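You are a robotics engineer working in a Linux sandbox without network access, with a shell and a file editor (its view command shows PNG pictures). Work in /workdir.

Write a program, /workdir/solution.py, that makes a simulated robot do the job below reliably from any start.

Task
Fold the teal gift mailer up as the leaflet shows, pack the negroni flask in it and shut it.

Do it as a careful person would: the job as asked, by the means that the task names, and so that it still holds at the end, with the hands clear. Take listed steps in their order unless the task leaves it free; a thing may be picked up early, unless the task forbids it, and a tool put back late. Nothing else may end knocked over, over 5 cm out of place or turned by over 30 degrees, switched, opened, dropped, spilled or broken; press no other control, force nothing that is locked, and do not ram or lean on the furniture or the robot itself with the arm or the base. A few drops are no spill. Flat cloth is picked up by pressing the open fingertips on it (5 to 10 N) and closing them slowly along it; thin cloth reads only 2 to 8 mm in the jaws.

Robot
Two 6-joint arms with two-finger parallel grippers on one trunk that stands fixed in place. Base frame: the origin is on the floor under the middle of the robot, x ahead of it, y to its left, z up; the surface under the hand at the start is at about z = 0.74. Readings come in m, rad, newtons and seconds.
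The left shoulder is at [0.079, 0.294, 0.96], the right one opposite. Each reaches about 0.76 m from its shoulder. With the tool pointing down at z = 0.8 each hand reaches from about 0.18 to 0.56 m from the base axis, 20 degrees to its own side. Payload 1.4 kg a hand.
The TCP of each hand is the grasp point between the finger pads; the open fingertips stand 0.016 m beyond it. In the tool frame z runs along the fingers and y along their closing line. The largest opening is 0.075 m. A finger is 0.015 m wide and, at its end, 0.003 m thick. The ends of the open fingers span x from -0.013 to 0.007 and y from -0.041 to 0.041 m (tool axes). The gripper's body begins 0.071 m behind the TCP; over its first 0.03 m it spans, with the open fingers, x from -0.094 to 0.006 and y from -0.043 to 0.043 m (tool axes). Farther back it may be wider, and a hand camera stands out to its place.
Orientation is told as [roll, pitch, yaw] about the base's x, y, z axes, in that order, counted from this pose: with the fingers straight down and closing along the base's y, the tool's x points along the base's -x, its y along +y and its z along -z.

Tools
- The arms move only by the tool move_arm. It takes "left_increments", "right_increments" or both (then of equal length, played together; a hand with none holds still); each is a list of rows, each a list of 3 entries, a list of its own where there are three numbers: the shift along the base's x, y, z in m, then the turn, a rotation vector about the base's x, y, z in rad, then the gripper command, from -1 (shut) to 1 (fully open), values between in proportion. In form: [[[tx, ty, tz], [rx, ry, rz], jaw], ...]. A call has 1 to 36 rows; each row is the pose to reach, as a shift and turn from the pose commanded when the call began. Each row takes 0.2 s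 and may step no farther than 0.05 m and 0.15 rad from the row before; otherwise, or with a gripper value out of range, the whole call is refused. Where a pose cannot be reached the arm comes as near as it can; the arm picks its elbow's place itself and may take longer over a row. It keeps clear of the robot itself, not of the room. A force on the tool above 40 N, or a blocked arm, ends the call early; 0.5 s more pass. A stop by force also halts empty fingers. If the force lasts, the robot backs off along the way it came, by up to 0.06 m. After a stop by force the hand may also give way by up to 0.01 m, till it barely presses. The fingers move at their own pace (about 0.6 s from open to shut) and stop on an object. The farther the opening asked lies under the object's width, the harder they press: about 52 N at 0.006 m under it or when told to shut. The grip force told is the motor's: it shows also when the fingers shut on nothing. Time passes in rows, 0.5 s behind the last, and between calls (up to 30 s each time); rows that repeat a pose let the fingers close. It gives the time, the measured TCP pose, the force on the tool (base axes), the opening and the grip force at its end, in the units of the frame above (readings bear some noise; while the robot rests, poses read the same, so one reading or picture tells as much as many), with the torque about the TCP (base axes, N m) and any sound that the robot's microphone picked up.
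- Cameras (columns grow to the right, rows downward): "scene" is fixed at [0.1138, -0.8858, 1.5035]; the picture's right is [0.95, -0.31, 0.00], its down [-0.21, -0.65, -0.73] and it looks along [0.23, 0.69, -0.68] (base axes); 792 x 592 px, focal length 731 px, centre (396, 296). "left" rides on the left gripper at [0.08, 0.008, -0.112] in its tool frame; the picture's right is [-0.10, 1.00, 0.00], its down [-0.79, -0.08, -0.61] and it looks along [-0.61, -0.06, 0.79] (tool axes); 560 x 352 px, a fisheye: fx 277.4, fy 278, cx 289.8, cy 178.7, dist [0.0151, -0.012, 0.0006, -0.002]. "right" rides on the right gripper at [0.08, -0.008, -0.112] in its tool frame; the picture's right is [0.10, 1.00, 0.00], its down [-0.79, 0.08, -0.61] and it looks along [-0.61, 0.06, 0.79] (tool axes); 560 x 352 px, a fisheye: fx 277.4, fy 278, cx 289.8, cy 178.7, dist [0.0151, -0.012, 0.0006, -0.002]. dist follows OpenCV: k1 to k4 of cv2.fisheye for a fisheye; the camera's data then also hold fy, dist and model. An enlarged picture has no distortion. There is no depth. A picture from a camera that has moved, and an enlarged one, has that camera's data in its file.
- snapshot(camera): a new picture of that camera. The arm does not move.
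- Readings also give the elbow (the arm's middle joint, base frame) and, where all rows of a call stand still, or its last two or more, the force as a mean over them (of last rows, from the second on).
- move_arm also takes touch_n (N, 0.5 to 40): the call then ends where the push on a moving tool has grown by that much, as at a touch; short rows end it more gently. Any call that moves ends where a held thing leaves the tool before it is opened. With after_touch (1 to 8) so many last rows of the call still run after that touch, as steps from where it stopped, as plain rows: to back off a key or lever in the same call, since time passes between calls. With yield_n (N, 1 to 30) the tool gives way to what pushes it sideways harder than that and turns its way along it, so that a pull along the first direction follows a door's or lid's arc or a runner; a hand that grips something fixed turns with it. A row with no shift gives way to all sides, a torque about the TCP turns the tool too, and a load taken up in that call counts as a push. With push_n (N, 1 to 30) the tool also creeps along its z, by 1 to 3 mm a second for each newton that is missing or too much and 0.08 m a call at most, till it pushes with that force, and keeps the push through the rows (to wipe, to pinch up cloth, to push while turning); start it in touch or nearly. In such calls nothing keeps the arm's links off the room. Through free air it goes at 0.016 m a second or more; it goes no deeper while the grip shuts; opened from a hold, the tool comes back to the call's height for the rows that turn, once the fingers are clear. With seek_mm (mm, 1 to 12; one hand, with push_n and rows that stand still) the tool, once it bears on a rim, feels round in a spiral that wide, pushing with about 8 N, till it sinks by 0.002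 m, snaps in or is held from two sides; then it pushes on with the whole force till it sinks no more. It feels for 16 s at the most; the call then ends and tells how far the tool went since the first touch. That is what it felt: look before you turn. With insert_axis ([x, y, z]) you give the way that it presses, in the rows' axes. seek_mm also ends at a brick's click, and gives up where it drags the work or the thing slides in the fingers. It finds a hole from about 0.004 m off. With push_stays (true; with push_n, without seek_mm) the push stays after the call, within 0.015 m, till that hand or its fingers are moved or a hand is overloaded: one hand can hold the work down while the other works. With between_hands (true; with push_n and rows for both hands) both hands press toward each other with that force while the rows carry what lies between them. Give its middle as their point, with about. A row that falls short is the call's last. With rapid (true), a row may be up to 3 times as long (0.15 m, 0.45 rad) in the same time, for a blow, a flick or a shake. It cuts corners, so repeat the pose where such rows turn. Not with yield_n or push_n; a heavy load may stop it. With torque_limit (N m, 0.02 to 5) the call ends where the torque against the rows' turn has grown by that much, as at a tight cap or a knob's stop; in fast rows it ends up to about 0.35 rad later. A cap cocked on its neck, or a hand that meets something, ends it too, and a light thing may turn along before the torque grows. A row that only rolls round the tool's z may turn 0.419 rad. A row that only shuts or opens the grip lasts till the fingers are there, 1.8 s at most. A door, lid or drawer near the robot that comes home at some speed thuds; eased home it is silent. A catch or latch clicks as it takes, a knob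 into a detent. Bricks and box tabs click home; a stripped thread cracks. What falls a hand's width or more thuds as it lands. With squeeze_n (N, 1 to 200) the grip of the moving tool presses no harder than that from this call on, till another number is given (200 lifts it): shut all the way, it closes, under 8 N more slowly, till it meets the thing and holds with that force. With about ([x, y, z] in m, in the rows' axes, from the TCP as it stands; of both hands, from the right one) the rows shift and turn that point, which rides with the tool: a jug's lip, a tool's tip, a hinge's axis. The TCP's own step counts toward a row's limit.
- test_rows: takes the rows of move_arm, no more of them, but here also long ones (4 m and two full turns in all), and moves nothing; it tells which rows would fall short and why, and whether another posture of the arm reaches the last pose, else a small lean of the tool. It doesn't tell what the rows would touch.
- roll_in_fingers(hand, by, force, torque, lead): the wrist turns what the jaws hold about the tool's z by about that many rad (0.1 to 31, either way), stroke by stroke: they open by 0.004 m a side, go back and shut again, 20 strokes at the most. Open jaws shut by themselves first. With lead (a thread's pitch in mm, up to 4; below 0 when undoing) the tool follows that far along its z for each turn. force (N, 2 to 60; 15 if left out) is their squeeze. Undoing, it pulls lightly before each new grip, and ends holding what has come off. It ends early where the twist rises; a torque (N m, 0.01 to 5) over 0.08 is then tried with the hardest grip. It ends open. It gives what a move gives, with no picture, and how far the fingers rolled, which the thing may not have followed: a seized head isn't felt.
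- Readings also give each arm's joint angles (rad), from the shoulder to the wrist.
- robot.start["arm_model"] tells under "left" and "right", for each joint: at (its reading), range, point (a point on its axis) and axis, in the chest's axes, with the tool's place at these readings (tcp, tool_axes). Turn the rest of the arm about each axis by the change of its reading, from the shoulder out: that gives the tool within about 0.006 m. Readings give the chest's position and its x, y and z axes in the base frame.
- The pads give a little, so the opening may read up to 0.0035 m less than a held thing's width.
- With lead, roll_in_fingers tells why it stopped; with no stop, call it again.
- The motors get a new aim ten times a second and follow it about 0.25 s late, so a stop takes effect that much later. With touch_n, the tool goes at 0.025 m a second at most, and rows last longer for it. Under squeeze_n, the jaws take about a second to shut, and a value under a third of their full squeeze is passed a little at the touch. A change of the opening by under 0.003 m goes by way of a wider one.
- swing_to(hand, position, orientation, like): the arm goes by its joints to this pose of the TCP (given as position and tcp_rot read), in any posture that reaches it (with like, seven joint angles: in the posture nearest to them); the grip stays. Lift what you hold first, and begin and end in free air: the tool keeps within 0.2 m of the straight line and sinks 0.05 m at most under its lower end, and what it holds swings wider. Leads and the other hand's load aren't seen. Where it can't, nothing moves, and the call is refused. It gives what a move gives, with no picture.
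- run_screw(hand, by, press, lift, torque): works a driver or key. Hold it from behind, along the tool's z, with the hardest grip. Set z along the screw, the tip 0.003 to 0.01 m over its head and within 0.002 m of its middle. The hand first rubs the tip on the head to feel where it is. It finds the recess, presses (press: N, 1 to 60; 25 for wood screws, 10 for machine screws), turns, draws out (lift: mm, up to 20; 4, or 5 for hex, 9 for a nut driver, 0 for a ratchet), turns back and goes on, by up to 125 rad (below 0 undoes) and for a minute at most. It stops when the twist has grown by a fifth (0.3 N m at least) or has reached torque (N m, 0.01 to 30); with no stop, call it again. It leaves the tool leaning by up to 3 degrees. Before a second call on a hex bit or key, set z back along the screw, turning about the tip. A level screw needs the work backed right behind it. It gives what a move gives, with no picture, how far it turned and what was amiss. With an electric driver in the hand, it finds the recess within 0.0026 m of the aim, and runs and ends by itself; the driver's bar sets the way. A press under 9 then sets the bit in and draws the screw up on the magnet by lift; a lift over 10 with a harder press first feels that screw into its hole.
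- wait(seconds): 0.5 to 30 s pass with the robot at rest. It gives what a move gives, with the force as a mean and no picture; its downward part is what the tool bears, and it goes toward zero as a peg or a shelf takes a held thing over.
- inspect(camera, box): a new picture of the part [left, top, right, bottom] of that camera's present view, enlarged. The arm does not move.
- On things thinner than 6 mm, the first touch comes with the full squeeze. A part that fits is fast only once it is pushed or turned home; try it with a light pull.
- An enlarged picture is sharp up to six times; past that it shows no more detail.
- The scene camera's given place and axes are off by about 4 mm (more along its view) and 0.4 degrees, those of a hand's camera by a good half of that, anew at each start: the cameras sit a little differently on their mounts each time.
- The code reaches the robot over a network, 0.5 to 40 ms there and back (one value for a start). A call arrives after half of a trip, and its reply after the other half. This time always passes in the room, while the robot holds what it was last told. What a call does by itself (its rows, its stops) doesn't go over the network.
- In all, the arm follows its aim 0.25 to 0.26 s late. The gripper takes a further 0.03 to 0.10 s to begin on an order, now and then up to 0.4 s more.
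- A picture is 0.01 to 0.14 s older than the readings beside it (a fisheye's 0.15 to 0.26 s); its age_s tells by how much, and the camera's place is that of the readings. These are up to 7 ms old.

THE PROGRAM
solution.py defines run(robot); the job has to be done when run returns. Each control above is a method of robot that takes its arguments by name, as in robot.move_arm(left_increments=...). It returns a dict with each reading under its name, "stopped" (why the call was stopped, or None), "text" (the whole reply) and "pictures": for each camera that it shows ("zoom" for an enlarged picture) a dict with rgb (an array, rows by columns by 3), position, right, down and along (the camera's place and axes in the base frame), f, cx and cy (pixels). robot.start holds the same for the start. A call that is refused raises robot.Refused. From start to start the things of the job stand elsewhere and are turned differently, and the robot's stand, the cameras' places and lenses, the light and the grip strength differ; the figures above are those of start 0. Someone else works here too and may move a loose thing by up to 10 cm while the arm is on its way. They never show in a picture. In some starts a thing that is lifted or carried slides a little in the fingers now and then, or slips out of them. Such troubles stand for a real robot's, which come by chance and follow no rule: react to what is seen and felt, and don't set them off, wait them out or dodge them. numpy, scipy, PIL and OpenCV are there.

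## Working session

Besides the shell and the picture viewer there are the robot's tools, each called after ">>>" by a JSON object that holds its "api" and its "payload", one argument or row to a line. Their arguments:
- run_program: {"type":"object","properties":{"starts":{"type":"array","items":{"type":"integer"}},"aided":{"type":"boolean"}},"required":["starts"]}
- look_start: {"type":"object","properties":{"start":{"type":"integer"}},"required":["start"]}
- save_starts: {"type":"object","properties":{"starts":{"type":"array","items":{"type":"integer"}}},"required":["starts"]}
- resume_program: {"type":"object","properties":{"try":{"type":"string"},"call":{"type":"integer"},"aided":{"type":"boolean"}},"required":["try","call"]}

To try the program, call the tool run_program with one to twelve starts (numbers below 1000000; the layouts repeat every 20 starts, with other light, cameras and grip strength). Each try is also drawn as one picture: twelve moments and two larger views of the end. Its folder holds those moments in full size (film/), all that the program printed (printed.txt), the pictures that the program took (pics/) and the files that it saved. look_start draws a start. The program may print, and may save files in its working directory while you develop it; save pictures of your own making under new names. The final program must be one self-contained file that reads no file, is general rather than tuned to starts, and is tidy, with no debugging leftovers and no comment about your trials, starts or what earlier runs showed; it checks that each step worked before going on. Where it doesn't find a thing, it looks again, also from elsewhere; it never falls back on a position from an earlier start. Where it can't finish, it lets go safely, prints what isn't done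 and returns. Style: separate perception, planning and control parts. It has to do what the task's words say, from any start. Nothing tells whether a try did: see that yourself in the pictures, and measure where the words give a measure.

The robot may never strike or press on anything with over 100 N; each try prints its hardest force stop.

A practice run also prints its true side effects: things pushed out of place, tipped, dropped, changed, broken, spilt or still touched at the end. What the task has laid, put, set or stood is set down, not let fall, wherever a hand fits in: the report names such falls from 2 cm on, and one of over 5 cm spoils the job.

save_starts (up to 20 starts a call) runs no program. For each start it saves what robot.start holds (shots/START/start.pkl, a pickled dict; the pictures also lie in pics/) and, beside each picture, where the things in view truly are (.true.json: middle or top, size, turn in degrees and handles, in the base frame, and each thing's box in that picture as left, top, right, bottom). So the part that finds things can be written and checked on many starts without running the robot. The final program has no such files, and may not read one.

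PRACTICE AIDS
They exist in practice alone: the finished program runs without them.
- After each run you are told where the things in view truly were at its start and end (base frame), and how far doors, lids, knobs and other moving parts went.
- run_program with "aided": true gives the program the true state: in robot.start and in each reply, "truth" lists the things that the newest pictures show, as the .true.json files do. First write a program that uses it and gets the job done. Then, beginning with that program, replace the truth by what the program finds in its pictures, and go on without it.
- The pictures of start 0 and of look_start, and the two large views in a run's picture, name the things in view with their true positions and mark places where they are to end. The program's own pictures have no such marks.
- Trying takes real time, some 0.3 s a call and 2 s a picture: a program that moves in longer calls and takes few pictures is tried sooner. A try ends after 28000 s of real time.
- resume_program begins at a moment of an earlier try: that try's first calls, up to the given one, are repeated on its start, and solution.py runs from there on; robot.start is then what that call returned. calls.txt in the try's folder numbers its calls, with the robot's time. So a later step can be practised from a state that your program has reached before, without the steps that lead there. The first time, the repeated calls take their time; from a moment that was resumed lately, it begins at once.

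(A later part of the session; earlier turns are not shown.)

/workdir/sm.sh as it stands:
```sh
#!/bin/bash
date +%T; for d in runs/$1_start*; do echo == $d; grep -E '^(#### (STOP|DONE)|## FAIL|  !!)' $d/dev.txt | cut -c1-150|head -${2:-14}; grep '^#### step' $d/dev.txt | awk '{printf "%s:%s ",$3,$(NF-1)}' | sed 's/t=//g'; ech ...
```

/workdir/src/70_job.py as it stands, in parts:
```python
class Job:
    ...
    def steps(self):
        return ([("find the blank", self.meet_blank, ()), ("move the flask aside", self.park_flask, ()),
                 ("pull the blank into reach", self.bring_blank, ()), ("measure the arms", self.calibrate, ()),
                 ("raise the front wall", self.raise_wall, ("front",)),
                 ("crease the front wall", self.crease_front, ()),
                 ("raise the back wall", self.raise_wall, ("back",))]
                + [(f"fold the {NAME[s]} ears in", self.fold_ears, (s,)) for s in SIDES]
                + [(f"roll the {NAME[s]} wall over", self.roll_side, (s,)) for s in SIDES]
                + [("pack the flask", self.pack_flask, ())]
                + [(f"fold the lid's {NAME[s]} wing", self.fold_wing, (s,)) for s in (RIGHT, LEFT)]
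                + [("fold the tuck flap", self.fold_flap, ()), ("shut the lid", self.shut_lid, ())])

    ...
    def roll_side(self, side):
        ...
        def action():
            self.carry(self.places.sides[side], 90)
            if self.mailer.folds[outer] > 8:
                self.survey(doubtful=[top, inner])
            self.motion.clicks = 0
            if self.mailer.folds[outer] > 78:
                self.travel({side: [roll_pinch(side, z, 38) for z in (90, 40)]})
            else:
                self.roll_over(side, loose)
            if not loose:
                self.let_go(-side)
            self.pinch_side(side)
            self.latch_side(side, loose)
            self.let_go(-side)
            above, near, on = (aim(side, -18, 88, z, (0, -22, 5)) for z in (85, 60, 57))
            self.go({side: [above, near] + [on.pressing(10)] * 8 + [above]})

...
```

```bash
cd /workdir && ./sm.sh 088 6; cat la.py; python3 la.py 088
```

```text
19:48:49
== runs/088_start40
  !! 280 move_arm ['heard: click, click']
  !! 327 move_arm ['heard: click, click']
## FAIL 526 shut_lid the card does not stay folded
#### STOPPED 15 shut the lid the card does not stay folded
0:0 1:9 2:32 3:67 4:93 5:144 6:198 7:254 8:313 9:373 10:460 11:532 12:573 13:597 14:622 15:718 
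== runs/088_start41
  !! 279 move_arm ['heard: click, click']
  !! 330 move_arm ['heard: click, click']
  !! 353 move_arm ['the left forearm leant on something, up to 5 N']
  !! 445 move_arm ['stopped in row 1 (left hand): the held thing left the tool; the commanded pose is now the measured one']
  !! 448 move_arm ['stopped in row 1 (left hand): the held thing left the tool; the commanded pose is now the measured one']
  !! 449 move_arm ['stopped in row 1 (left hand): the held thing left the tool; the commanded pose is now the measured one']
0:0 1:9 2:33 3:72 4:97 5:150 6:204 7:259 8:319 9:378 10:465 11:544 12:587 13:611 14:649 15:714 
== runs/088_start44
  !! 292 move_arm ['heard: click, click']
## FAIL 339 roll_side>pinch_side the side wall does not close over the ears
## FAIL 372 roll_side>pinch_side the side wall does not close over the ears
## FAIL 405 roll_side>pinch_side the side wall does not close over the ears
## FAIL 410 roll_side the card does not stay folded
#### STOPPED 10 roll the right wall over the card does not stay folded
0:0 1:9 2:36 3:75 4:101 5:153 6:207 7:263 8:323 9:383 10:486 
== runs/088_start46
## FAIL 425 roll_side the card does not stay folded
#### STOPPED 9 roll the left wall over the card does not stay folded
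0:0 1:8 2:34 3:71 4:96 5:149 6:202 7:258 8:317 9:376 
== runs/088_start48
## FAIL 95 calibrate>survey the mailer cannot be made out
#### STOPPED 3 measure the arms the mailer cannot be made out
0:0 1:9 2:35 3:74 
== runs/088_start50
  !! 278 move_arm ['heard: click, click']
  !! 324 move_arm ['heard: click, click']
  !! 431 move_arm ['stopped in row 1 (left hand): the held thing left the tool; the commanded pose is now the measured one']
  !! 435 move_arm ['stopped in row 1 (left hand): the held thing left the tool; the commanded pose is now the measured one']
#### STOPPED 15 shut the lid Traceback (most recent call last):
0:0 1:9 2:36 3:76 4:101 5:152 6:192 7:246 8:305 9:363 10:448 11:518 12:562 13:586 14:610 15:673 
== runs/088_start51
## FAIL 404 roll_side the card does not stay folded
#### STOPPED 9 roll the left wall over the card does not stay folded
0:0 1:10 2:42 3:63 4:88 5:140 6:180 7:235 8:295 9:354 
== runs/088_start53
  !! 276 move_arm ['heard: click, click']
  !! 323 move_arm ['heard: click, click']
  !! 346 move_arm ['the left forearm leant on something, up to 5 N']
  !! 347 move_arm ['the left forearm leant on something, up to 6 N']
  !! 348 move_arm ['the left forearm leant on something, up to 8 N']
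  !! 434 move_arm ['stopped in row 1 (left hand): the held thing left the tool; the commanded pose is now the measured one']
0:0 1:10 2:34 3:69 4:94 5:144 6:198 7:253 8:313 9:372 10:457 11:528 12:571 13:594 14:618 15:683 
== runs/088_start55
## FAIL 447 roll_side the card does not stay folded
#### STOPPED 9 roll the left wall over the card does not stay folded
0:0 1:8 2:32 3:70 4:96 5:149 6:238 7:292 8:350 9:410 
== runs/088_start58
## FAIL 424 roll_side the card does not stay folded
#### STOPPED 9 roll the left wall over the card does not stay folded
0:0 1:10 2:52 3:87 4:112 5:163 6:203 7:258 8:316 9:375 
import re,glob,sys
for f in sorted(glob.glob(f'runs/{sys.argv[1]}*/dev.txt')):
    st={};out=[]
    for l in open(f):
        if l[0] not in '0123456789':
            if 'click' in l: out.append('CLICK')
            if l.startswith('#### step 11'): break
            continue
        if '|' in l: st.update(dict(re.findall(r'(\w+)=(-?[\d.]+)',l.split('|')[1])))
        w=l.split();
        if len(w)>3 and (w[1]=='pinch_side' or (w[1]=='latch_side' and re.search(r'F\[.*,(1[5-9]|[23]\d)\]',l))):
            s=w[2][0].upper();out.append((f"\n   {s} f{st.get('front')} b{st.get('back')} {w[2][1:]} " if w[1][0]=='p' else '')+f"{st.get(s+'top')}/{st.get(s+'inner')}"+w[5])
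    if out: print(f[5:16],' '.join(out))
088_start40 
   L f86 b90 [-18,89,9] 70/111o9.0 CLICK 80/100o9.0 80/100o9.0 
   R f87 b87 [-20,90,10] 71/109o8.7 CLICK 81/100o9.3
088_start41 
   L f87 b91 [-19,88,10] 72/108o8.4 CLICK 81/100o9.2 81/100o9.2 
   R f89 b91 [-18,88,10] 72/109o8.7 74/106o8.7 CLICK 78/101o9.2
088_start44 
   L f86 b92 [-18,88,10] 70/110o8.7 70/108o9.2 80/101o9.2 CLICK 79/101o9.2 79/101o9.4 
   R f89 b92 [-19,90,10] 28/3.0o2.0 
   R f89 b92 [-18,90,10] 28/3.0o2.0 
   R f89 b92 [-18,90,10] 28/3.0o2.0 
   R f89 b92 [-19,91,9] 28/3.2o2.0 
   R f89 b92 [-19,90,10] 28/3.2o2.0 
   R f89 b92 [-18,89,10] 28/3.2o2.0 
   R f89 b92 [-18,89,10] 29/3.2o2.0 
   R f89 b92 [-18,90,11] 29/3.2o2.0 
   R f89 b92 [-18,89,11] 29/3.2o2.0
088_start46 
   L f86 b92 [-20,89,8] 68/113o8.6 68/113o9.2 65/115o8.6 69/111o9.2 66/114o9.2 65/114o9.2 
   L f86 b92 [-15,89,10] 55/124o8.3 63/116o9.2 63/116o9.2 65/114o9.2 64/114o9.2 
   L f86 b91 [-18,89,10] 58/121o8.3 62/118o9.2 66/114o9.2 65/114o8.9 63/116o8.9
088_start50 
   L f86 b91 [-18,89,10] 68/112o8.4 CLICK 80/100o9.2 80/100o9.2 
   R f90 b91 [-18,90,10] 74/106o8.7 CLICK 80/100o9.2 80/100o9.2
088_start51 
   L f86 b92 [-18,89,9] 67/112o8.5 67/112o9.2 64/115o8.5 66/115o9.2 65/115o9.2 65/116o9.2 
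   L f86 b92 [-15,89,10] 58/122o8.5 60/120o8.5 63/117o9.2 64/115o8.8 64/115o8.8 64/115o9.2 
   L f86 b92 [-19,90,9] 57/123o8.5 60/120o9.2 64/116o9.2 63/116o8.8 63/116o8.8 62/116o9.2
088_start53 
   L f87 b91 [-20,90,11] 72/108o8.4 CLICK 81/99o9.3 81/99o9.3 
   R f87 b91 [-17,87,10] 75/105o8.4 CLICK 82/99o9.3 82/99o9.3
088_start55 
   L f86 b92 [-19,89,9] 65/116o8.6 65/114o9.0 63/117o9.3 62/117o9.0 63/117o9.0 
   L f86 b91 [-17,90,9] 56/123o8.3 60/120o9.3 60/118o9.3 62/118o9.0 64/116o9.0 
   L f86 b92 [-16,91,11] 56/124o8.3 67/113o9.3 64/116o9.3 60/120o9.0 60/118o9.3
088_start58 
   L f89 b92 [-19,88,9] 66/114o8.5 66/114o9.2 67/114o9.0 66/114o9.0 63/116o9.2 63/116o9.2 
   L f90 b92 [-17,89,8] 59/121o8.6 59/121o8.6 61/119o9.2 61/117o9.0 61/119o9.0 61/119o9.2 
   L f90 b92 [-15,89,9] 57/122o8.5 60/120o9.2 60/119o9.2 62/119o9.0 59/119o9.2 59/119o9.2
```

```bash
cd /workdir && for k in 51 50; do echo == $k; awk '/#### step 9/{f=1} f' runs/088_start$k/dev.txt | awk '/pry_side_up>survey/{g=1} g' | head -$([ $k = 51 ] && echo 62 || echo 36) | cut -c1-175 | sed 's/roll_over/ro/;s/latch_side/la/;s/ ([0-9,.-]*) $//'; done; sed -n 1,70p src/30_card.py | grep -v '^$' | tail -45
```

```text
== 51
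232 ro>pry_side_up>survey>swing>swing>turn_joints  l[-80,140,135] e[-0,-0,-0] F[3,1,-0] o75.1 | 
## 233 fit (378,47,-0.7) front=82 back=75 Lfear=76 Lbear=80 Ltop=15 Linner=14 Rfear=79 Rbear=82 Rwing=-3.2 a=0.89 0s
##   true (-0,1,0.3) Rfear=83 Rwing=1.1 Lfear=81 Ltop=24 Linner=3.5
234 ro  l[-20,226,19] e[-2,0,-1] F[-1,-0,1] o0.0 | 
235 ro>push  l[-20,221,9] e[-2,-0,0] F[-1,1,2] o0.0 | 
236 ro>push  l[-19,192,8] e[-1,-0,-0] F[2,1,-2] o0.0 | 
237 ro>push  l[-15,188,27] e[3,1,-1] F[-1,1,-2] o0.0 | Ltop=29 Louter=5.4
238 ro>push  l[-16,169,60] e[2,1,-1] F[3,2,-3] o0.0 | Linner=8.8 Ltop=39 Louter=18
239 ro>push  l[-19,132,88] e[-1,1,-0] F[1,2,-3] o0.0 | Linner=12 Ltop=46 Louter=42
240 ro>push  l[-19,104,92] e[-2,-3,2] F[0,1,0] o17.7 | Lfear=84 Louter=65
241 ro>push  l[-18,84,87] e[-1,-5,2] F[-2,-0,1] o36.4 | front=82 Lfear=88 Louter=84 Lbear=88
242 ro>push  l[-18,80,69] e[-0,0,2] F[-2,2,1] o52.4 | Linner=17 Ltop=62 Louter=88 Lbear=94
243 ro>push  l[-18,76,50] e[-0,-0,-0] F[-4,2,3] o50.3 | Linner=47 Louter=90 Lbear=98
244 ro>prop>let_go  r[-28,65,92] e[3,-1,2] F[0,0,-3] o0.0 | 
245 ro>prop  r[-30,91,41] e[1,-0,1] F[1,1,2] o2.0 | Rfear=89
246 ro>prop  r[-13,92,34] e[7,1,3] F[-2,-1,16] o2.0 | front=92
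247 ro>prop>let_go  r[-34,106,90] e[1,-1,0] F[3,3,1] o40.1 | Rfear=83 front=86
248 ro>prop  r[34,92,43] e[-1,1,1] F[-4,-4,1] o2.0 | Rbear=91 Lbear=95
249 ro>prop  r[21,92,31] e[-2,1,-3] F[2,2,3] o2.0 | Lbear=89 Lwing=-3.4
250 ro>push  l[-15,78,40] e[3,-1,1] F[-0,1,4] o40.5 | Ltop=65 Linner=63 Louter=88 Lwing=-1.2
251 ro>push  l[-17,81,30] e[1,-1,-1] F[1,-0,2] o34.7 | Linner=78 Ltop=67 back=92
252 pinch_side>push  l[-20,80,19] e[-2,0,-1] F[-2,0,2] o32.0 | Linner=85
253 pinch_side>push  l[-21,78,10] e[-3,1,-0] F[0,0,3] o37.7 | 
254 pinch_side  l[-18,89,9] e[-0,-1,-1] F[-2,1,0] o8.5 | Louter=90 Linner=112
255 la>ease_off>bear  r[21,93,32] e[0,-1,0] F[-0,-1,-0] o2.0 | 
256 la>ease_off  r[22,94,32] e[-0,1,-0] F[2,2,0] o2.0 | 
257 la>ease_off  r[22,94,33] e[-1,1,-1] F[-1,0,-1] o2.0 | 
258 la  l[-18,89,10] e[-0,-0,-0] F[0,-0,-2] o9.2 | 
259 la  l[-19,91,4] e[-1,1,-1] F[-5,1,25] o9.2 | 
260 la  l[-18,88,9] e[0,-1,-1] F[2,-1,0] o13.6 | Ltop=64
261 la  l[-19,89,10] e[-1,-1,0] F[-2,2,1] o8.5 | Linner=115
262 la>ease_off  r[22,95,33] e[-2,2,-2] F[0,1,0] o2.0 | 
263 la  l[-19,89,10] e[-1,-1,-0] F[-1,2,3] o8.5 | 
264 la  l[-23,92,2] e[-5,2,-3] F[-5,2,33] o8.5 | 
265 la  l[-19,88,9] e[-1,-1,-1] F[3,-1,-3] o12.9 | front=82
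266 la  l[-19,89,9] e[-1,-0,-1] F[-1,1,0] o8.5 | 
267 la>ease_off  r[23,95,34] e[-2,1,-1] F[0,-0,0] o2.0 | 
268 la  l[-19,89,10] e[-1,-0,-0] F[-2,1,0] o8.8 | 
269 la  l[-23,92,-0] e[-5,2,-5] F[-4,2,33] o9.2 | Ltop=66
270 la  l[-18,88,8] e[-0,-1,-2] F[0,-0,0] o13.3 | Rbear=89 Linner=113 Ltop=63
271 la  l[-20,89,9] e[-2,-0,-1] F[-2,1,0] o8.5 | Linner=115 Ltop=65
272 la  l[-20,89,9] e[-2,-0,-1] F[-0,0,0] o8.8 | 
273 la  l[-22,92,0] e[-4,2,-5] F[-3,1,28] o9.2 | 
274 la  l[-18,88,8] e[-0,-1,-2] F[0,-0,-1] o13.3 | Linner=113 Ltop=62
275 la  l[-20,88,9] e[-2,-1,-1] F[0,-1,0] o8.5 | Linner=116
276 la  l[-20,89,4] e[-2,-0,-0] F[-3,1,21] o9.2 | Ltop=65
277 la  l[-31,89,89] e[4,-0,-1] F[0,0,-2] o59.8 | Rbear=84 Lfear=81 Linner=68 Ltop=39 Louter=52
278 let_go  r[11,107,89] e[1,-2,-1] F[2,1,-2] o40.5 | Lbear=81
279 roll_side  l[-19,84,84] e[-1,-4,-1] F[-0,-1,-2] o0.0 | 
280 survey>swing>swing>turn_joints  l[-80,139,135] e[0,-1,-0] F[2,-1,0] o75.1 r[-78,141,136] e[2,1,1] F[2,1,-1] o75.1 | 
## 282 fit (398,46,-6.5) front=79 back=76 Lfear=76 Lbear=80 Louter=49 Ltop=43 Linner=65 Rfear=79 Rbear=82 a=0.85 2s
##   true (-0,-0,0.5) Rfear=83 back=90 Lfear=81 Ltop=39 Linner=69
283 carry>swing>swing>turn_joints  l[-70,28,83] e[1,0,-1] F[-2,3,1] o36.0 r[-72,243,167] e[-2,1,-1] F[3,2,0] o75.1 | back=77
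284 carry  l[-58,27,23] e[1,-1,-1] F[-3,1,3] o2.0 | 
285 carry  l[-53,26,84] e[1,-2,-1] F[1,-1,-1] o30.3 | 
286 carry>survey>swing>swing>turn_joints  l[-79,140,134] e[1,-0,-1] F[2,-2,0] o75.1 r[-80,140,135] e[0,-0,-0] F[-2,-3,-0] o75.1 | 
## 288 fit (381,48,-1.5) front=81 back=75 Lfear=77 Lbear=79 Louter=47 Ltop=43 Linner=66 Rfear=78 Rbear=82 Rwing=-3.9 a=0.79 1s
##   true (0,1,0.5) Rfear=83 Rwing=1.0 Lfear=81 Ltop=39
289 survey>swing>swing>turn_joints  l[-81,140,134] e[-1,0,-1] F[-3,-0,-1] o75.1 r[-79,139,135] e[1,-1,0] F[-1,1,1] o75.1 | 
## 291 fit (381,45,-1.7) front=81 back=76 Lfear=77 Lbear=79 Louter=46 Ltop=45 Linner=65 Rfear=79 Rbear=82 a=0.84 1s
##   true (0,-2,0.3) Rfear=83 Louter=50 Lfear=81 Ltop=39 Linner=68
292 ro>travel  l[-25,201,109] e[0,1,-1] F[-4,-0,-0] o30.3 r[-19,51,12] e[-2,1,-0] F[-2,-2,1] o0.0 | 
== 50
251 ro>pry_side_up>survey>swing>swing>turn_joints  l[-80,140,133] e[-0,0,-2] F[2,0,-2] o74.5 | 
## 252 fit (381,48,-1.1) front=83 back=73 Lfear=74 Lbear=80 Ltop=14 Linner=12 Rfear=82 Rbear=83 Rwing=-3.3 Rtop=3.2 a=0.87 1s
##   true (-1,3,-0.1) Rwing=1.1 Rfear=86 Ltop=23 Linner=0.6 Lfear=78
253 ro  l[-22,226,19] e[-4,-0,-1] F[-1,-2,2] o0.0 | 
254 ro>push  l[-18,221,11] e[-0,-0,1] F[0,1,2] o0.0 | 
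255 ro>push  l[-17,194,8] e[1,1,1] F[2,2,-2] o0.0 | Ltop=25
256 ro>push  l[-16,188,28] e[2,1,-0] F[2,2,-2] o0.0 | Linner=3.2 Ltop=29 Louter=6.9
257 ro>push  l[-16,171,60] e[2,2,-0] F[2,2,-2] o0.0 | Linner=6.1 Ltop=38 Louter=19
258 ro>push  l[-18,131,88] e[0,-0,-0] F[0,1,-2] o0.0 | Linner=9.4 Ltop=46 Louter=43
259 ro>push  l[-18,106,92] e[-1,-2,2] F[-1,2,-0] o18.2 | Ltop=44 front=80 Lfear=84 Louter=67
260 ro>push  l[-18,86,86] e[-1,-2,1] F[-2,1,2] o35.8 | Linner=7.2 Ltop=41 Lfear=89 Louter=88 Lbear=89
261 ro>push  l[-18,79,68] e[-1,-1,0] F[-3,2,4] o52.1 | Linner=25 Ltop=53 Louter=90 Lbear=96
262 ro>push  l[-18,77,51] e[-0,0,1] F[-1,3,4] o50.1 | Ltop=60 Linner=46
263 ro>prop>let_go  r[-28,63,92] e[2,-1,2] F[2,2,-1] o0.0 | 
264 ro>prop  r[-32,92,39] e[-1,1,-1] F[0,-1,4] o2.0 | Rfear=89
265 ro>prop  r[-16,89,33] e[4,-2,1] F[-5,-1,14] o2.2 | Rfear=91 front=92
266 ro>prop>let_go  r[-34,106,90] e[1,-0,-0] F[2,3,-1] o40.3 | Rfear=87 front=86
267 ro>prop  r[34,91,41] e[-0,0,-1] F[-2,-2,0] o2.0 | Rbear=89
268 ro>prop  r[20,92,29] e[-3,1,-5] F[2,2,2] o2.0 | Lbear=89
269 ro>push  l[-16,79,38] e[2,-0,-1] F[-2,2,2] o40.0 | Ltop=80 back=91
270 ro>push  l[-18,82,30] e[-0,-0,-1] F[0,-1,3] o35.3 | Ltop=95 Louter=88
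271 pinch_side>push  l[-19,80,18] e[-1,0,-2] F[-2,1,2] o31.9 | Linner=56
272 pinch_side>push  l[-17,75,10] e[1,-1,0] F[-1,3,5] o38.1 | 
273 pinch_side  l[-18,89,10] e[-0,-1,-0] F[-2,0,2] o8.4 | Linner=112 Ltop=68
274 la>ease_off>bear  r[20,95,30] e[0,0,0] F[5,4,0] o2.0 | 
275 la>ease_off  r[21,95,30] e[0,1,-0] F[-1,-1,-1] o2.0 | 
276 la>ease_off  r[21,95,31] e[-1,0,-0] F[-0,-1,0] o2.0 | 
277 la  l[-18,89,10] e[-0,-1,0] F[-0,-1,3] o9.0 | 
  !! 278 move_arm ['heard: click, click']
278 la  l[-19,89,3] e[-1,-1,-2] F[-3,0,22] o9.2 | Linner=100 Ltop=80 front=83
279 la  l[-19,89,4] e[-1,-1,-0] F[-2,0,17] o9.2 | 
280 la  l[-31,90,92] e[4,-0,2] F[-0,1,-2] o59.6 | 
281 let_go  r[9,107,89] e[2,-3,-1] F[2,3,-1] o39.5 | Rbear=84
282 roll_side  l[-17,86,86] e[1,-2,1] F[1,-1,-3] o0.0 | Ltop=87 Linner=92
283 survey>swing>swing>turn_joints  l[-79,139,136] e[1,-1,1] F[3,-2,-0] o75.0 r[-78,140,135] e[2,0,-0] F[0,1,-1] o74.5 | 
## 285 fit (392,47,-3.5) front=82 back=90 Lfear=89 Lbear=89 Louter=86 Ltop=86 Linner=93 Rfear=84 Rbear=83 a=0.88 2s
        self.outline = np.array(outline) * MM
        self.solid = Solid([(u, v, z) for u, v in self.outline for z in (0, THICK)])
        border, edge, out = [], [], []
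        for a, b in zip(self.outline, np.roll(self.outline, -1, 0)):
            length = np.linalg.norm(b - a)
            border += [np.r_[point, THICK / 2] for point in np.linspace(a, b, int(length / 0.03) + 2)[:-1]]
            if length > 0.006 and max(abs(a[1]), abs(b[1])) < 0.211:
                count = int(length / 0.004)
                edge += [np.r_[a + (i + 0.5) / count * (b - a), 0] for i in range(count)]
                out += [np.r_[b[1] - a[1], a[0] - b[0], 0] / length] * count
        self.border, self.edge, self.out = np.array(border), np.array(edge), np.array(out)
        self.cut = np.ones(len(edge), bool)
    def borders_on(self, other, within):
        """Which points of the edge have the other panel just beyond them in the flat blank."""
        return np.array([cv2.pointPolygonTest(np.float32(other.outline / MM), tuple(point[:2] / MM), False) >= 0
                         for point in self.edge + within * self.out])
def make_panels():
    def mirrored(half):
        return half + [(u, -v) for u, v in half[::-1]]
    panels = {
        "floor": Panel(None, (0, 0), (1, 0), mirrored([(-54, 93.2), (54, 93.2)])),
        "front": Panel("floor", (-54, 0), (0, 1), mirrored(
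            [(-99, 0.1), (-100.4, 5.2), (-104.2, 9.1), (-109.6, 10.5), (-109.6, 90.8), (-54, 90.8)])),
        "back": Panel("floor", (54, 0), (0, -1), mirrored([(54, 90.8), (109, 90.8)])),
        "lid": Panel("back", (109, 0), (0, -1), mirrored([(109, 83.3), (215, 83.3)])),
        "flap": Panel("lid", (213.5, 0), (0, -1), mirrored(
            [(213.5, 78.1), (244, 78.1), (251.3, 76), (258.3, 71.6), (262.6, 64.6), (264.7, 57)]))}
    ear = [(57.7, 90), (57.7, 137), (61.5, 141), (92, 141), (105.6, 117), (108, 90)]
    beside = [
        ("front ear", "front", 90, [(-u, v) for u, v in ear]),
        ("back ear", "back", 90, ear),
        ("wing", "lid", 82, [(113, 82), (114.3, 90), (117.7, 98), (125, 107.2), (138, 117.5),
                             (157.5, 129), (192.5, 129), (209.3, 82)]),
        ("outer", "floor", 93.2, [(-54.5, 93.2), (-55.8, 99), (-55.8, 149.8), (55.8, 149.8),
                                  (55.8, 99), (54.5, 93.2)]),
        ("top", "outer", 148.3, [(-51.8, 148.3), (-51.5, 155.2), (51.5, 155.2), (51.8, 148.3)]),
        ("inner", "top", 155.2, [(-51.5, 155.2), (-48.7, 209.8), (-39, 209.8), (-37, 212.8),
                                 (-20, 212.8), (-18, 209.8), (18, 209.8), (20, 212.8), (37, 212.8),
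                                 (39, 209.8), (48.7, 209.8), (51.5, 155.2)])]
    for s in SIDES:
        for name, parent, hinge, outline in beside:
            panels[name, s] = Panel(parent if parent in panels else (parent, s), (0, s * hinge),
                                    (s, 0), [(u, s * v) for u, v in outline])
    for panel in list(panels.values())[1:]:
        parent = panels[panel.parent]
```

```bash
cd /workdir && for d in runs/088*; do echo $d $(grep '^####' $d/dev.txt | grep -o 'real=[0-9]*' | tail -1) $(stat -c %y $d/film.png | cut -c12-19); done; echo; tail -22 runs/088_start50/dev.txt | cut -c1-190; echo; tail -14 runs/088_start48/dev.txt | cut -c1-200; echo;  awk '/#### step 10/{f=1} f' runs/088_start44/dev.txt | head -42 | cut -c1-165 | sed 's/roll_over/ro/;s/>swing>swing>turn_joints//'
```

```text
runs/088_start40 real=1520 00:00:00
runs/088_start41 real=1721 00:00:00
runs/088_start44 real=1045 00:00:00
runs/088_start46 real=839 00:00:00
runs/088_start48 real=194 00:00:00
runs/088_start50 real=1554 00:00:00
runs/088_start51 real=781 00:00:00
runs/088_start53 real=1582 00:00:00
runs/088_start55 real=932 00:00:00
runs/088_start58 real=875 00:00:00

               ^^^^^^^^^^^^^^^^^^^^^^^^^^^^^^^^^^^^^^^^^^^^^^^
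  File "solution.py", line 1524, in path
    self.play(rows, **options)
    ~~~~~~~~~^^^^^^^^^^^^^^^^^
  File "solution.py", line 2286, in _play
    try: play0(s,rows,**k)
         ~~~~~^^^^^^^^^^^^
  File "solution.py", line 1458, in play
    self.reply = self.robot.move_arm(**{NAME[s] + "_increments": self.increments(s, chunk) for s in sides},
                 ~~~~~~~~~~~~~~~~~~~^^^^^^^^^^^^^^^^^^^^^^^^^^^^^^^^^^^^^^^^^^^^^^^^^^^^^^^^^^^^^^^^^^^^^^^
                                     **options)
                                     ^^^^^^^^^^
  File "solution.py", line 2261, in call
    s.arm();o=getattr(s.r,name)(**k);s.n+=1;s.note(o)
              ~~~~~~~~~~~~~~~~~^^^^^
           ~~~~~~~~~~~~^^
Refused: row 1 steps farther than a row can; nothing moved


81 swing>turn_joints  l[78,99,87] e[-0,-0,-3] F[4,-1,-1] o74.7 r[83,79,88] e[1,-1,-2] F[6,1,0] o75.0 |  (390,36,-2.0) 
84 swing>turn_joints  l[25,124,89] e[-2,1,-1] F[3,-2,-1] o74.7 r[33,107,88] e[-1,0,-2] F[3,2,-1] o75.0 |  (390,36,-2.0) 
## cal 15 [2 5 5 2 1 3 2 0 2 1 5 4 9 7 2 2 5 8 3 4 5 3] (390,41,-1.4)
87 survey>swing>swing>turn_joints  l[-79,139,135] e[1,-1,0] F[4,-1,-0] o74.7 r[-80,141,134] e[0,1,-1] F[1,2,-2] o75.0 |  (390,36,-2.0) 
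## 89 fit (392,42,-1.1)  a=0.52 0s
##   true (2,6,0.9) 
90 survey>swing>swing>turn_joints  l[-78,138,162] e[2,-2,2] F[1,0,-2] o74.7 r[-80,138,161] e[-0,-2,1] F[-0,0,-2] o75.0 |  (390,36,-2.0) 
## 92 fit (390,42,-1.5) Lbear=-8.7 Lwing=-3.8 Ltop=-4.8 Linner=5.2 Rfear=70 Rbear=-7.5 a=0.53 7s
##   true (0,6,0.5) Lwing=0.2 Rbear=0.3 Lbear=0.3 Linner=-0.0 Ltop=0.6 Rfear=0.2
93 survey>swing>swing>turn_joints  l[-78,140,185] e[2,-0,0] F[-0,-1,-2] o74.7 r[-78,140,184] e[2,0,-1] F[0,0,-3] o75.0 |  (390,36,-2.0) 
## 95 fit (391,42,-1.4) Lfear=-5.2 Lbear=-8.7 Lwing=-5.5 Ltop=-9.7 Linner=10 Rfear=75 Rbear=-3.7 Rwing=-4.3 a=0.56 8s
##   true (1,6,0.6) Rwing=0.2 Lwing=0.2 Rbear=0.3 Lbear=0.3 Linner=-0.0 Ltop=0.6 Lfear=0.1 Rfear=0.2
## FAIL 95 calibrate>survey the mailer cannot be made out
#### STOPPED 3 measure the arms the mailer cannot be made out

#### step 10 roll the right wall over t=486 real=1045
300 carry  l[-60,27,85] e[-1,-1,0] F[-2,3,-0] o36.0 r[-73,242,167] e[-3,-0,-1] F[-2,0,-2] o75.0 |  (394,15,-7.0) 
301 carry  l[-54,26,24] e[1,-2,-0] F[-3,1,1] o2.0 |  (395,15,-8.0) 
302 carry  l[-51,26,85] e[3,-2,-0] F[0,0,-2] o30.1 |  (372,103,-1.0) 
303 carry>survey  l[-80,140,135] e[-0,0,0] F[2,-2,-0] o74.6 r[-80,140,135] e[0,0,-0] F[-2,-3,-0] o75.0 |  (372,103,-1.0) 
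## 305 fit (378,109,-1.1) front=89 back=90 Lfear=89 Lbear=89 Louter=89 Ltop=87 Linner=93 Rfear=72 Rbear=81 a=0.86 1s
##   true (6,6,-0.1) Linner=101 Ltop=78 Rfear=77
306 ro>travel  r[-26,201,109] e[-1,1,-1] F[2,2,0] o30.3 l[-22,51,12] e[-5,1,-0] F[0,-1,2] o0.0 |  (372,104,-1.0) 
307 ro>hold>feel_down  l[-17,48,7] e[-0,-2,0] F[-2,0,4] o0.0 |  (372,104,-1.0) 
308 ro>hold>feel_down  l[-16,48,6] e[1,-2,2] F[-2,1,10] o0.0 |  (372,104,-1.0) 
309 ro>hold>bear  l[-18,49,3] e[-2,1,-2] F[-4,0,27] o0.0 |  (372,104,-1.0) 
310 ro>pry_side_up>travel  r[-2,205,44] e[-0,0,-1] F[-3,-2,1] o30.3 |  (372,104,-1.0) 
311 ro>pry_side_up>pry  r[-4,200,10] e[-2,1,-0] F[-1,-0,2] o30.3 |  (372,104,-1.0) 
312 ro>pry_side_up>pry>feel_down  r[-3,199,5] e[-1,0,-0] F[-4,-2,1] o30.3 |  (372,104,-1.0) 
313 ro>pry_side_up>pry>feel_down  r[-3,200,2] e[-1,1,-0] F[-1,0,3] o30.1 |  (372,104,-1.0) 
314 ro>pry_side_up>pry>feel_down  r[-4,200,1] e[-2,1,2] F[2,-2,12] o30.1 |  (372,104,-2.0) 
315 ro>pry_side_up>pry  r[-3,190,2] e[-1,-1,2] F[-2,-11,6] o30.9 |  (372,104,-2.0) 
316 ro>pry_side_up>pry  r[-4,180,39] e[-2,3,-4] F[4,-5,0] o30.8 | Rinner=15 Rtop=19 Router=3.9 (372,104,-2.0) 
317 ro>pry_side_up  r[-5,157,56] e[-2,8,-4] F[1,-2,-0] o30.4 | Rtop=45 (372,105,-2.0) 
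319 ro>pry_side_up  r[-3,199,56] e[-0,1,-1] F[-0,-0,-2] o30.3 | Rinner=4.1 Rtop=21 Router=-0.0 (372,105,-2.0) 
320 ro>pry_side_up>survey  r[-79,139,136] e[1,-1,1] F[1,0,-2] o74.8 |  (372,105,-2.0) 
## 321 fit (378,109,-2.1) front=89 back=90 Lfear=89 Lbear=89 Louter=90 Ltop=87 Linner=93 Rfear=73 Rbear=81 Rtop=15 Rinner=13 a=0.92 0s
##   true (6,4,-0.1) Linner=100 Ltop=79 Rfear=77 Rtop=21 Rinner=4.1
322 ro  r[-21,227,19] e[-3,1,-1] F[1,0,2] o0.0 |  (372,104,-2.0) 
323 ro>push  r[-18,221,9] e[-0,-0,0] F[-1,-2,2] o0.0 |  (372,104,-2.0) 
324 ro>push  r[-18,193,7] e[0,0,-0] F[-0,-1,2] o0.0 | Rtop=24 (372,104,-2.0) 
325 ro>push  r[-13,186,30] e[5,-1,2] F[1,-1,-2] o0.0 | Rinner=7.1 Rtop=28 Router=7.7 (372,104,-2.0) 
326 ro>push  r[-16,170,60] e[2,1,-1] F[0,-1,-3] o0.0 | Rinner=12 Rtop=42 Router=14 (372,104,-2.0) 
327 ro>push  r[-19,127,90] e[-1,-4,2] F[1,-0,-2] o0.0 | Rinner=3.0 Rtop=28 Router=3.0 (372,104,-2.0) 
328 ro>push  r[-20,109,88] e[-2,1,-2] F[-3,-3,-0] o18.4 |  (372,104,-2.0) 
329 ro>push  r[-16,83,88] e[1,-5,2] F[-1,-3,0] o36.4 |  (372,104,-2.0) 
330 ro>push  r[-18,83,67] e[-1,4,-1] F[-2,-4,1] o52.4 |  (372,104,-2.0) 
331 ro>push  r[-17,78,50] e[0,2,0] F[0,-0,1] o50.3 |  (372,104,-2.0) 
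332 ro>push  r[-20,81,38] e[-2,2,-0] F[0,-0,2] o40.3 |  (372,104,-2.0) 
333 ro>push  r[-17,84,29] e[0,2,-1] F[-0,-0,1] o32.3 | Rfear=80 (372,104,-2.0) 
334 let_go  l[-30,61,90] e[3,-1,-0] F[-1,-0,-2] o0.0 |  (372,104,-2.0) 
335 pinch_side>push  r[-17,78,21] e[1,-1,1] F[-1,-2,2] o32.3 | Rfear=85 (372,105,-2.0) 
336 pinch_side>push  r[-20,77,9] e[-2,1,-1] F[-2,-3,0] o38.2 | Rfear=82 (372,105,-2.0) 
337 pinch_side  r[-19,90,10] e[-1,0,-0] F[-2,-4,-0] o2.0 |  (360,111,6.0) 
338 pinch_side  r[-18,90,10] e[-0,0,0] F[-2,-2,0] o2.0 |  (361,111,6.0) 
339 pinch_side  r[-18,90,10] e[-0,-0,0] F[-2,-4,0] o2.0 |  (361,111,6.0) 
## FAIL 339 roll_side>pinch_side the side wall does not close over the ears
```

```bash
cd /workdir && awk '/#### step 14/{f=1} f' runs/088_start40/dev.txt | grep -v 'hold>' | cut -c1-170 | sed 's/>swing>swing>turn_joints//;s/shut_lid/sl/;s/fold_flap/ff/' | sed -n '1,16p;44,76p'
```

```text
#### step 14 fold the tuck flap t=622 real=1310
378 travel  l[73,35,230] e[0,0,0] F[-3,2,-2] o59.7 r[-7,90,68] e[-2,1,-0] F[-3,-1,1] o0.0 |  (373,60,5.0) 
384 ff  l[70,15,192] e[-0,0,-4] F[-5,2,6] o2.0 | flap=4.4 lid=-3.3 (373,60,5.0) 
385 ff  l[64,16,158] e[-1,1,-2] F[0,-3,6] o2.0 | flap=96 lid=-13 back=83 (373,60,5.0) 
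387 ff  l[53,15,154] e[2,0,5] F[2,-1,5] o12.8 | flap=79 lid=6.1 (373,61,5.0) 
388 ff  l[53,16,153] e[5,1,11] F[-0,0,7] o16.5 | flap=76 (373,61,5.0) 
389 ff  l[52,15,148] e[4,-0,14] F[-0,-1,12] o20.6 |  (373,61,5.0) 
391 ff  l[13,31,194] e[3,-4,5] F[0,1,-2] o33.6 | flap=52 lid=1.4 (373,61,5.0) 
392 travel  l[-56,109,200] e[-1,-1,0] F[-1,-1,-2] o33.6 r[-6,135,98] e[-1,0,-2] F[1,0,-2] o0.0 |  (373,61,5.0) 
393 survey  l[-85,140,201] e[0,0,1] F[-1,-0,-1] o75.1 r[-86,140,200] e[-1,0,-0] F[3,2,1] o75.1 |  (373,61,5.0) 
## 395 fit (373,64,5.6) front=85 back=77 lid=9.5 flap=52 Lfear=88 Lbear=89 Lwing=85 Louter=90 Ltop=87 Linner=93 Rfear=88 Rbear=89 Rwing=86 Router=90 Rtop=87 Rinner=93 a=0
##   true (0,3,0.6) Linner=99 Ltop=80 back=83 Rtop=81 Rinner=98 lid=1.4
396 travel  l[16,35,207] e[-1,0,-2] F[1,-1,1] o59.7 r[-6,89,68] e[-1,-0,0] F[-2,-2,1] o0.0 |  (373,61,5.0) 
402 ff  l[43,15,182] e[1,-0,-3] F[-1,-2,6] o2.0 | flap=55 (373,61,5.0) 
403 ff  l[64,14,158] e[-2,-1,-2] F[-0,-4,9] o2.0 | flap=98 lid=-15 (373,61,5.0) 
405 ff  l[52,15,155] e[1,-0,6] F[2,-2,4] o12.8 | flap=78 lid=7.1 (373,61,5.0) 
444 push  l[-24,-31,114] e[3,-1,1] F[-3,1,1] o48.1 | lid=45 (373,61,5.0) 
445 push  l[-26,-30,107] e[-2,-0,-1] F[2,-1,0] o42.3 | flap=94 lid=49 (372,61,5.0) 
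446 push  l[-25,-29,105] e[-4,1,-1] F[1,-0,1] o36.0 | flap=106 (372,61,5.0) 
447 push  l[-23,-30,103] e[-2,0,-1] F[1,-1,2] o33.1 | flap=114 (372,61,5.0) 
448 push  l[-23,-30,102] e[-1,-0,1] F[-0,-1,1] o33.1 | flap=116 (372,61,5.0) 
449 push  l[-24,-30,98] e[0,-0,0] F[-1,1,3] o33.1 | lid=53 (372,61,5.0) 
450 push  l[-27,-30,90] e[1,-0,-1] F[-2,1,4] o33.1 | flap=118 lid=58 (372,61,5.0) 
451 push  l[-26,-30,87] e[5,-0,3] F[0,-0,3] o33.1 | flap=123 (372,61,5.0) 
452 push  l[-30,-31,81] e[4,-1,4] F[-1,1,5] o37.1 | flap=118 lid=62 (372,61,5.0) 
453 push  l[-29,-32,80] e[6,-2,6] F[-0,-0,-0] o32.5 | flap=122 lid=65 (372,61,5.0) 
454 push  l[-31,-33,78] e[4,-3,6] F[2,-1,-1] o32.8 | flap=120 (372,61,5.0) 
455 push  l[-35,-31,74] e[1,-1,1] F[0,-2,3] o32.8 | flap=115 lid=71 (372,61,5.0) 
456 push  l[-47,-27,69] e[-5,3,-4] F[-2,1,2] o36.8 | flap=97 lid=80 (372,61,5.0) 
457 push  l[-49,-31,70] e[4,-1,0] F[0,0,2] o52.5 |  (372,61,5.0) 
458 push  l[-67,-27,61] e[-4,3,-2] F[2,1,3] o65.8 | flap=92 lid=87 (372,61,5.0) 
459 push  l[-73,-27,53] e[-8,3,-3] F[-1,0,6] o71.6 | flap=88 lid=91 (372,61,5.0) 
460 push  l[-69,-25,50] e[-3,5,-3] F[-7,6,19] o71.3 | Rtop=87 flap=85 lid=94 back=88 (372,61,5.0) 
462 sl  l[-62,-34,146] e[3,-4,3] F[-1,-0,-2] o71.6 | lid=84 flap=92 back=86 (372,61,5.0) 
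463 lift  r[-3,88,116] e[2,0,-1] F[0,1,-2] o0.0 |  (372,61,5.0) 
464 survey  l[-85,140,201] e[0,0,1] F[-0,-1,-1] o74.8 r[-86,140,200] e[-1,-0,-0] F[0,-0,-1] o74.8 |  (372,61,5.0) 
## 466 fit (373,66,5.5) front=85 back=86 lid=108 flap=75 Lfear=88 Lbear=89 Lwing=85 Louter=89 Ltop=88 Linner=93 Rfear=88 Rbear=89 Rwing=86 Router=90 Rtop=88 Rinner=93 a=0
##   true (1,5,0.5) Linner=99 Ltop=80 lid=84 Lwing=88 flap=92
467 travel  l[-34,-28,135] e[-1,2,-2] F[-3,1,-0] o74.8 r[-5,90,68] e[-0,1,-0] F[-3,-1,1] o0.0 |  (372,61,5.0) 
473 push  l[-40,-30,125] e[-1,0,-0] F[-4,0,0] o71.6 |  (372,61,5.0) 
474 sl  l[-32,-28,111] e[-5,2,-2] F[3,-1,0] o48.7 |  (372,61,5.0) 
475 push  l[-25,-31,113] e[2,-1,0] F[1,0,-1] o48.7 |  (372,61,5.0) 
476 push  l[-22,-30,110] e[2,-0,1] F[3,-2,0] o41.8 |  (372,61,5.0) 
477 push  l[-21,-30,107] e[0,-0,1] F[3,-1,-1] o35.7 |  (372,61,5.0) 
478 push  l[-21,-30,105] e[0,0,1] F[2,-2,-1] o33.3 |  (372,61,5.0) 
479 push  l[-24,-28,100] e[-2,2,-2] F[2,-2,-0] o33.3 |  (372,61,5.0) 
480 push  l[-27,-29,97] e[-2,1,-1] F[0,-0,3] o33.3 |  (372,61,5.0) 
481 push  l[-31,-28,87] e[-3,2,-3] F[0,0,2] o33.3 |  (372,61,5.0) 
482 push  l[-27,-31,88] e[4,-1,4] F[-1,2,1] o34.5 | lid=87 (372,61,5.0) 
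```

```bash
cd /workdir; for d in 088_start41 088_start53; do echo == $d;  awk '/#### step 14/{f=1} f' runs/$d/dev.txt | grep -v -E 'hold>|!!|survey|travel|true' | cut -c1-130 | sed 's/shut_lid/sl/;s/fold_flap/ff/;s/ ([0-9,.-]*) $//;s/Lfear.*//' | tail -$([ $d = 088_start41 ] && echo 22 || echo 48); done;  grep -v -E 'hold>|survey|travel|true|^ *(File|[\^~]|self|  )' runs/088_start50/dev.txt | tail -17| cut -c1-150; grep -E '^(40[6-9]|41|42|43)[0-9]* ff|## 4[0-3]. fit' runs/088_start40/dev.txt | cut -c1-100;grep -E '^4[0-3]. fold_flap' runs/088_start40/dev.txt | cut -c1-100 | tail -7
```

```text
== 088_start41
436 push  l[-31,-30,113] e[-4,0,0] F[3,-0,2] o48.7 | flap=69 lid=49
437 push  l[-31,-28,107] e[-7,2,-2] F[0,-0,2] o41.7 | flap=83 lid=52
438 push  l[-29,-28,102] e[-8,2,-4] F[-1,0,2] o36.1 | flap=97 lid=54
439 push  l[-25,-28,102] e[-4,2,-2] F[-1,1,2] o33.6 | flap=112
440 push  l[-25,-29,101] e[-3,1,-1] F[-2,1,3] o33.6 | 
441 push  l[-26,-30,97] e[-2,-0,-0] F[-4,3,4] o33.6 | flap=115
442 push  l[-29,-30,89] e[-1,-0,-2] F[-4,1,4] o33.3 | lid=59
443 push  l[-26,-31,87] e[5,-1,4] F[-3,1,6] o35.8 | flap=122 lid=56
444 push  l[-27,-33,85] e[7,-3,8] F[-2,1,5] o32.8 | flap=126
446 push  l[-26,-33,84] e[10,-3,10] F[2,-0,-1] o32.5 | flap=131 lid=59
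447 push  l[-31,-33,77] e[5,-3,5] F[1,-1,3] o37.0 | flap=120 lid=64
450 push  l[-34,-33,76] e[2,-3,3] F[2,-2,2] o33.0 | lid=67
451 push  l[-48,-26,66] e[-6,4,-7] F[-1,-0,4] o37.0 | flap=97 lid=81 Lwing=89
452 push  l[-50,-27,68] e[2,3,-3] F[-3,1,2] o51.8 | 
453 push  l[-62,-29,62] e[0,1,-1] F[0,2,3] o66.1 | Rtop=93 flap=94 lid=86
454 push  l[-73,-28,52] e[-8,2,-4] F[2,1,2] o72.0 | flap=88 lid=91
455 push  l[-73,-26,49] e[-7,4,-4] F[-8,7,20] o71.7 | 
457 sl  l[-63,-31,144] e[2,-1,1] F[1,-1,-2] o72.0 | Rinner=87
458 lift  r[-3,89,113] e[1,1,-5] F[0,0,-2] o0.0 | 
## 461 fit (388,75,2.2) front=86 back=90 lid=93 flap=85 
== checkpoint 461
#### DONE t=767 real=1721
== 088_start53
#### step 14 fold the tuck flap t=618 real=1314
383 ff  l[68,18,195] e[-2,3,-1] F[-5,3,6] o2.2 | flap=5.2 lid=-4.3
384 ff  l[64,17,156] e[-1,2,-5] F[-2,2,8] o2.2 | flap=99 lid=-16 back=84
386 ff  l[52,16,153] e[1,1,4] F[2,-0,5] o12.7 | flap=80 lid=4.3
387 ff  l[51,16,152] e[2,1,10] F[0,3,5] o16.7 | 
388 ff  l[51,16,148] e[3,1,15] F[-1,1,11] o20.5 | 
390 ff  l[11,33,195] e[1,-2,6] F[0,0,-3] o34.1 | flap=54 lid=0.7
## 394 fit (379,69,6.7) front=85 back=81 lid=5.0 flap=54 
401 ff  l[39,12,182] e[-2,-3,-1] F[-0,1,5] o1.9 | flap=59
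402 ff  l[62,12,156] e[-3,-3,-4] F[1,-4,7] o2.2 | flap=100 lid=-17
404 ff  l[51,12,153] e[-0,-3,4] F[2,-2,5] o12.7 | flap=91 lid=-0.9
405 ff  l[48,11,149] e[0,-4,8] F[-1,-0,4] o16.1 | flap=99
406 ff  l[48,11,140] e[-0,-4,6] F[0,-0,9] o20.1 | flap=118
408 ff  l[9,32,196] e[-1,-3,7] F[1,-0,-2] o33.8 | flap=69
## 412 fit (379,70,6.8) front=84 back=78 lid=6.3 flap=65 
== checkpoint 412
#### step 15 shut the lid t=683 real=1464
419 push  l[27,-30,151] e[1,-0,0] F[6,-0,-0] o72.2 | lid=3.9
420 push  l[14,-30,152] e[4,0,0] F[6,-2,-1] o72.2 | Rtop=93 lid=11
421 push  l[-3,-30,151] e[9,-0,2] F[6,-1,1] o72.2 | Rinner=87 lid=14 back=90
422 push  l[-26,-32,140] e[4,-2,0] F[3,1,3] o72.2 | lid=31
423 push  l[-25,-36,128] e[14,-6,3] F[6,3,7] o72.2 | 
424 sl  l[-27,-31,117] e[1,-1,2] F[3,-1,1] o50.8 | Rwing=89 lid=46
425 push  l[-28,-31,113] e[-1,-1,1] F[2,-1,1] o49.0 | flap=75
426 push  l[-27,-29,107] e[-3,1,-2] F[1,-1,1] o39.7 | flap=91 lid=50
427 push  l[-26,-30,104] e[-5,0,-2] F[1,-0,1] o35.7 | flap=102
428 push  l[-23,-29,103] e[-3,1,-1] F[-1,-1,2] o33.5 | flap=112
429 push  l[-24,-29,101] e[-2,1,-1] F[-0,-1,2] o33.5 | lid=53
430 push  l[-25,-30,96] e[-0,-0,-1] F[-4,1,5] o33.5 | flap=116
431 push  l[-28,-31,89] e[0,-1,-2] F[-4,2,4] o33.5 | lid=59 Lwing=88
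432 push  l[-26,-31,87] e[5,-1,3] F[-4,2,2] o37.2 | flap=120
433 push  l[-27,-32,82] e[7,-2,5] F[1,2,2] o32.5 | flap=125 lid=61
435 push  l[-28,-35,83] e[8,-5,9] F[-1,1,-0] o33.2 | flap=122
436 push  l[-30,-34,80] e[6,-4,7] F[1,0,3] o33.2 | lid=63
437 push  l[-31,-34,79] e[4,-4,6] F[2,-2,4] o33.5 | flap=118
438 push  l[-33,-34,77] e[3,-4,4] F[2,-2,2] o33.5 | lid=66
439 push  l[-45,-27,70] e[-3,3,-2] F[-1,1,3] o37.5 | flap=98 lid=77
440 push  l[-49,-29,70] e[3,1,-1] F[0,1,2] o52.7 | 
441 push  l[-63,-27,62] e[-0,3,-2] F[1,1,3] o65.7 | flap=93 lid=86
442 push  l[-72,-25,52] e[-6,5,-4] F[1,0,2] o71.6 | flap=88 lid=91
443 push  l[-70,-24,49] e[-5,6,-4] F[-8,7,22] o71.3 | 
445 sl  l[-60,-35,152] e[6,-5,9] F[0,-0,-2] o71.6 | lid=94 flap=85
446 lift  r[-4,89,114] e[2,1,-4] F[1,-0,-2] o0.0 | 
## 449 fit (379,71,7.0) front=85 back=89 lid=95 flap=85 
== checkpoint 449
#### DONE t=733 real=1582
421 shut_lid  l[-30,-31,115] e[-3,-1,2] F[3,-1,1] o49.6 | Rwing=90 Rtop=94 flap=83 Rinner=86 lid=44 (360,66,11.0) 
422 push  l[-27,-31,114] e[-0,-1,2] F[1,-0,1] o47.6 | flap=93 (360,66,11.0) 
423 push  l[-27,-30,108] e[-2,-0,-0] F[1,-0,2] o42.3 | flap=107 (360,66,11.0) 
424 push  l[-21,-30,107] e[-0,0,1] F[-1,0,1] o33.9 | flap=124 (360,66,11.0) 
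425 push  l[-23,-30,103] e[-3,-0,-1] F[1,-0,2] o33.9 | lid=46 (360,66,11.0) 
426 push  l[-22,-30,102] e[0,-0,1] F[-0,-0,3] o33.9 | flap=128 (360,66,11.0) 
427 push  l[-23,-31,98] e[1,-1,1] F[-3,2,5] o33.9 |  (360,66,11.0) 
428 push  l[-24,-31,93] e[4,-1,2] F[-2,1,4] o33.9 | flap=132 lid=50 (360,66,11.0) 
429 push  l[-28,-33,87] e[3,-3,3] F[-2,0,4] o34.2 | lid=54 (360,66,11.0) 
430 push  l[-29,-33,82] e[4,-3,5] F[-1,0,6] o34.2 | lid=58 (360,66,11.0) 
432 push  l[-28,-33,82] e[7,-3,8] F[1,-2,-0] o31.1 | flap=136 lid=60 (360,66,11.0) 
433 push  l[-31,-32,77] e[5,-2,4] F[-0,0,5] o30.2 | lid=64 (360,66,11.0) 
434 push  l[-35,-31,73] e[0,-1,0] F[1,-2,1] o36.1 | flap=125 lid=67 (360,66,11.0) 
435 push  l[-35,-31,74] e[7,-1,1] F[1,0,2] o30.5 | flap=132 lid=69 (360,66,11.0) 
#### STOPPED 15 shut the lid Traceback (most recent call last):
Refused: row 1 steps farther than a row can; nothing moved

## 413 fit (373,65,5.6) front=85 back=77 lid=9.9 flap=55 Lfear=88 Lbear=89 Lwing=85 Louter=90 Ltop=8
## 431 fit (373,65,5.6) front=85 back=76 lid=7.8 flap=77 Lfear=88 Lbear=89 Lwing=85 Louter=89 Ltop=8
409 fold_flap  l[13,31,194] e[3,-4,5] F[-0,2,-3] o33.9 | flap=56 lid=1.3 (373,61,5.0) 
420 fold_flap  l[42,15,181] e[0,-0,-3] F[-0,-2,7] o2.0 | flap=58 (373,61,5.0) 
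421 fold_flap  l[65,15,157] e[-0,-0,-3] F[-1,-4,6] o2.0 | flap=100 lid=-16 (373,61,5.0) 
423 fold_flap  l[50,15,144] e[-1,-0,-5] F[-0,-3,3] o12.2 | flap=117 lid=-8.8 (373,61,5.0) 
424 fold_flap  l[49,14,140] e[0,-1,-2] F[0,-1,1] o16.8 | flap=121 (373,61,5.0) 
425 fold_flap  l[46,17,124] e[-2,2,-10] F[-1,1,5] o20.0 | flap=140 (373,61,5.0) 
427 fold_flap  l[13,32,194] e[3,-3,5] F[-0,2,-2] o33.9 | Rtop=85 Rinner=94 flap=82 lid=-3.9 (373,61,
```

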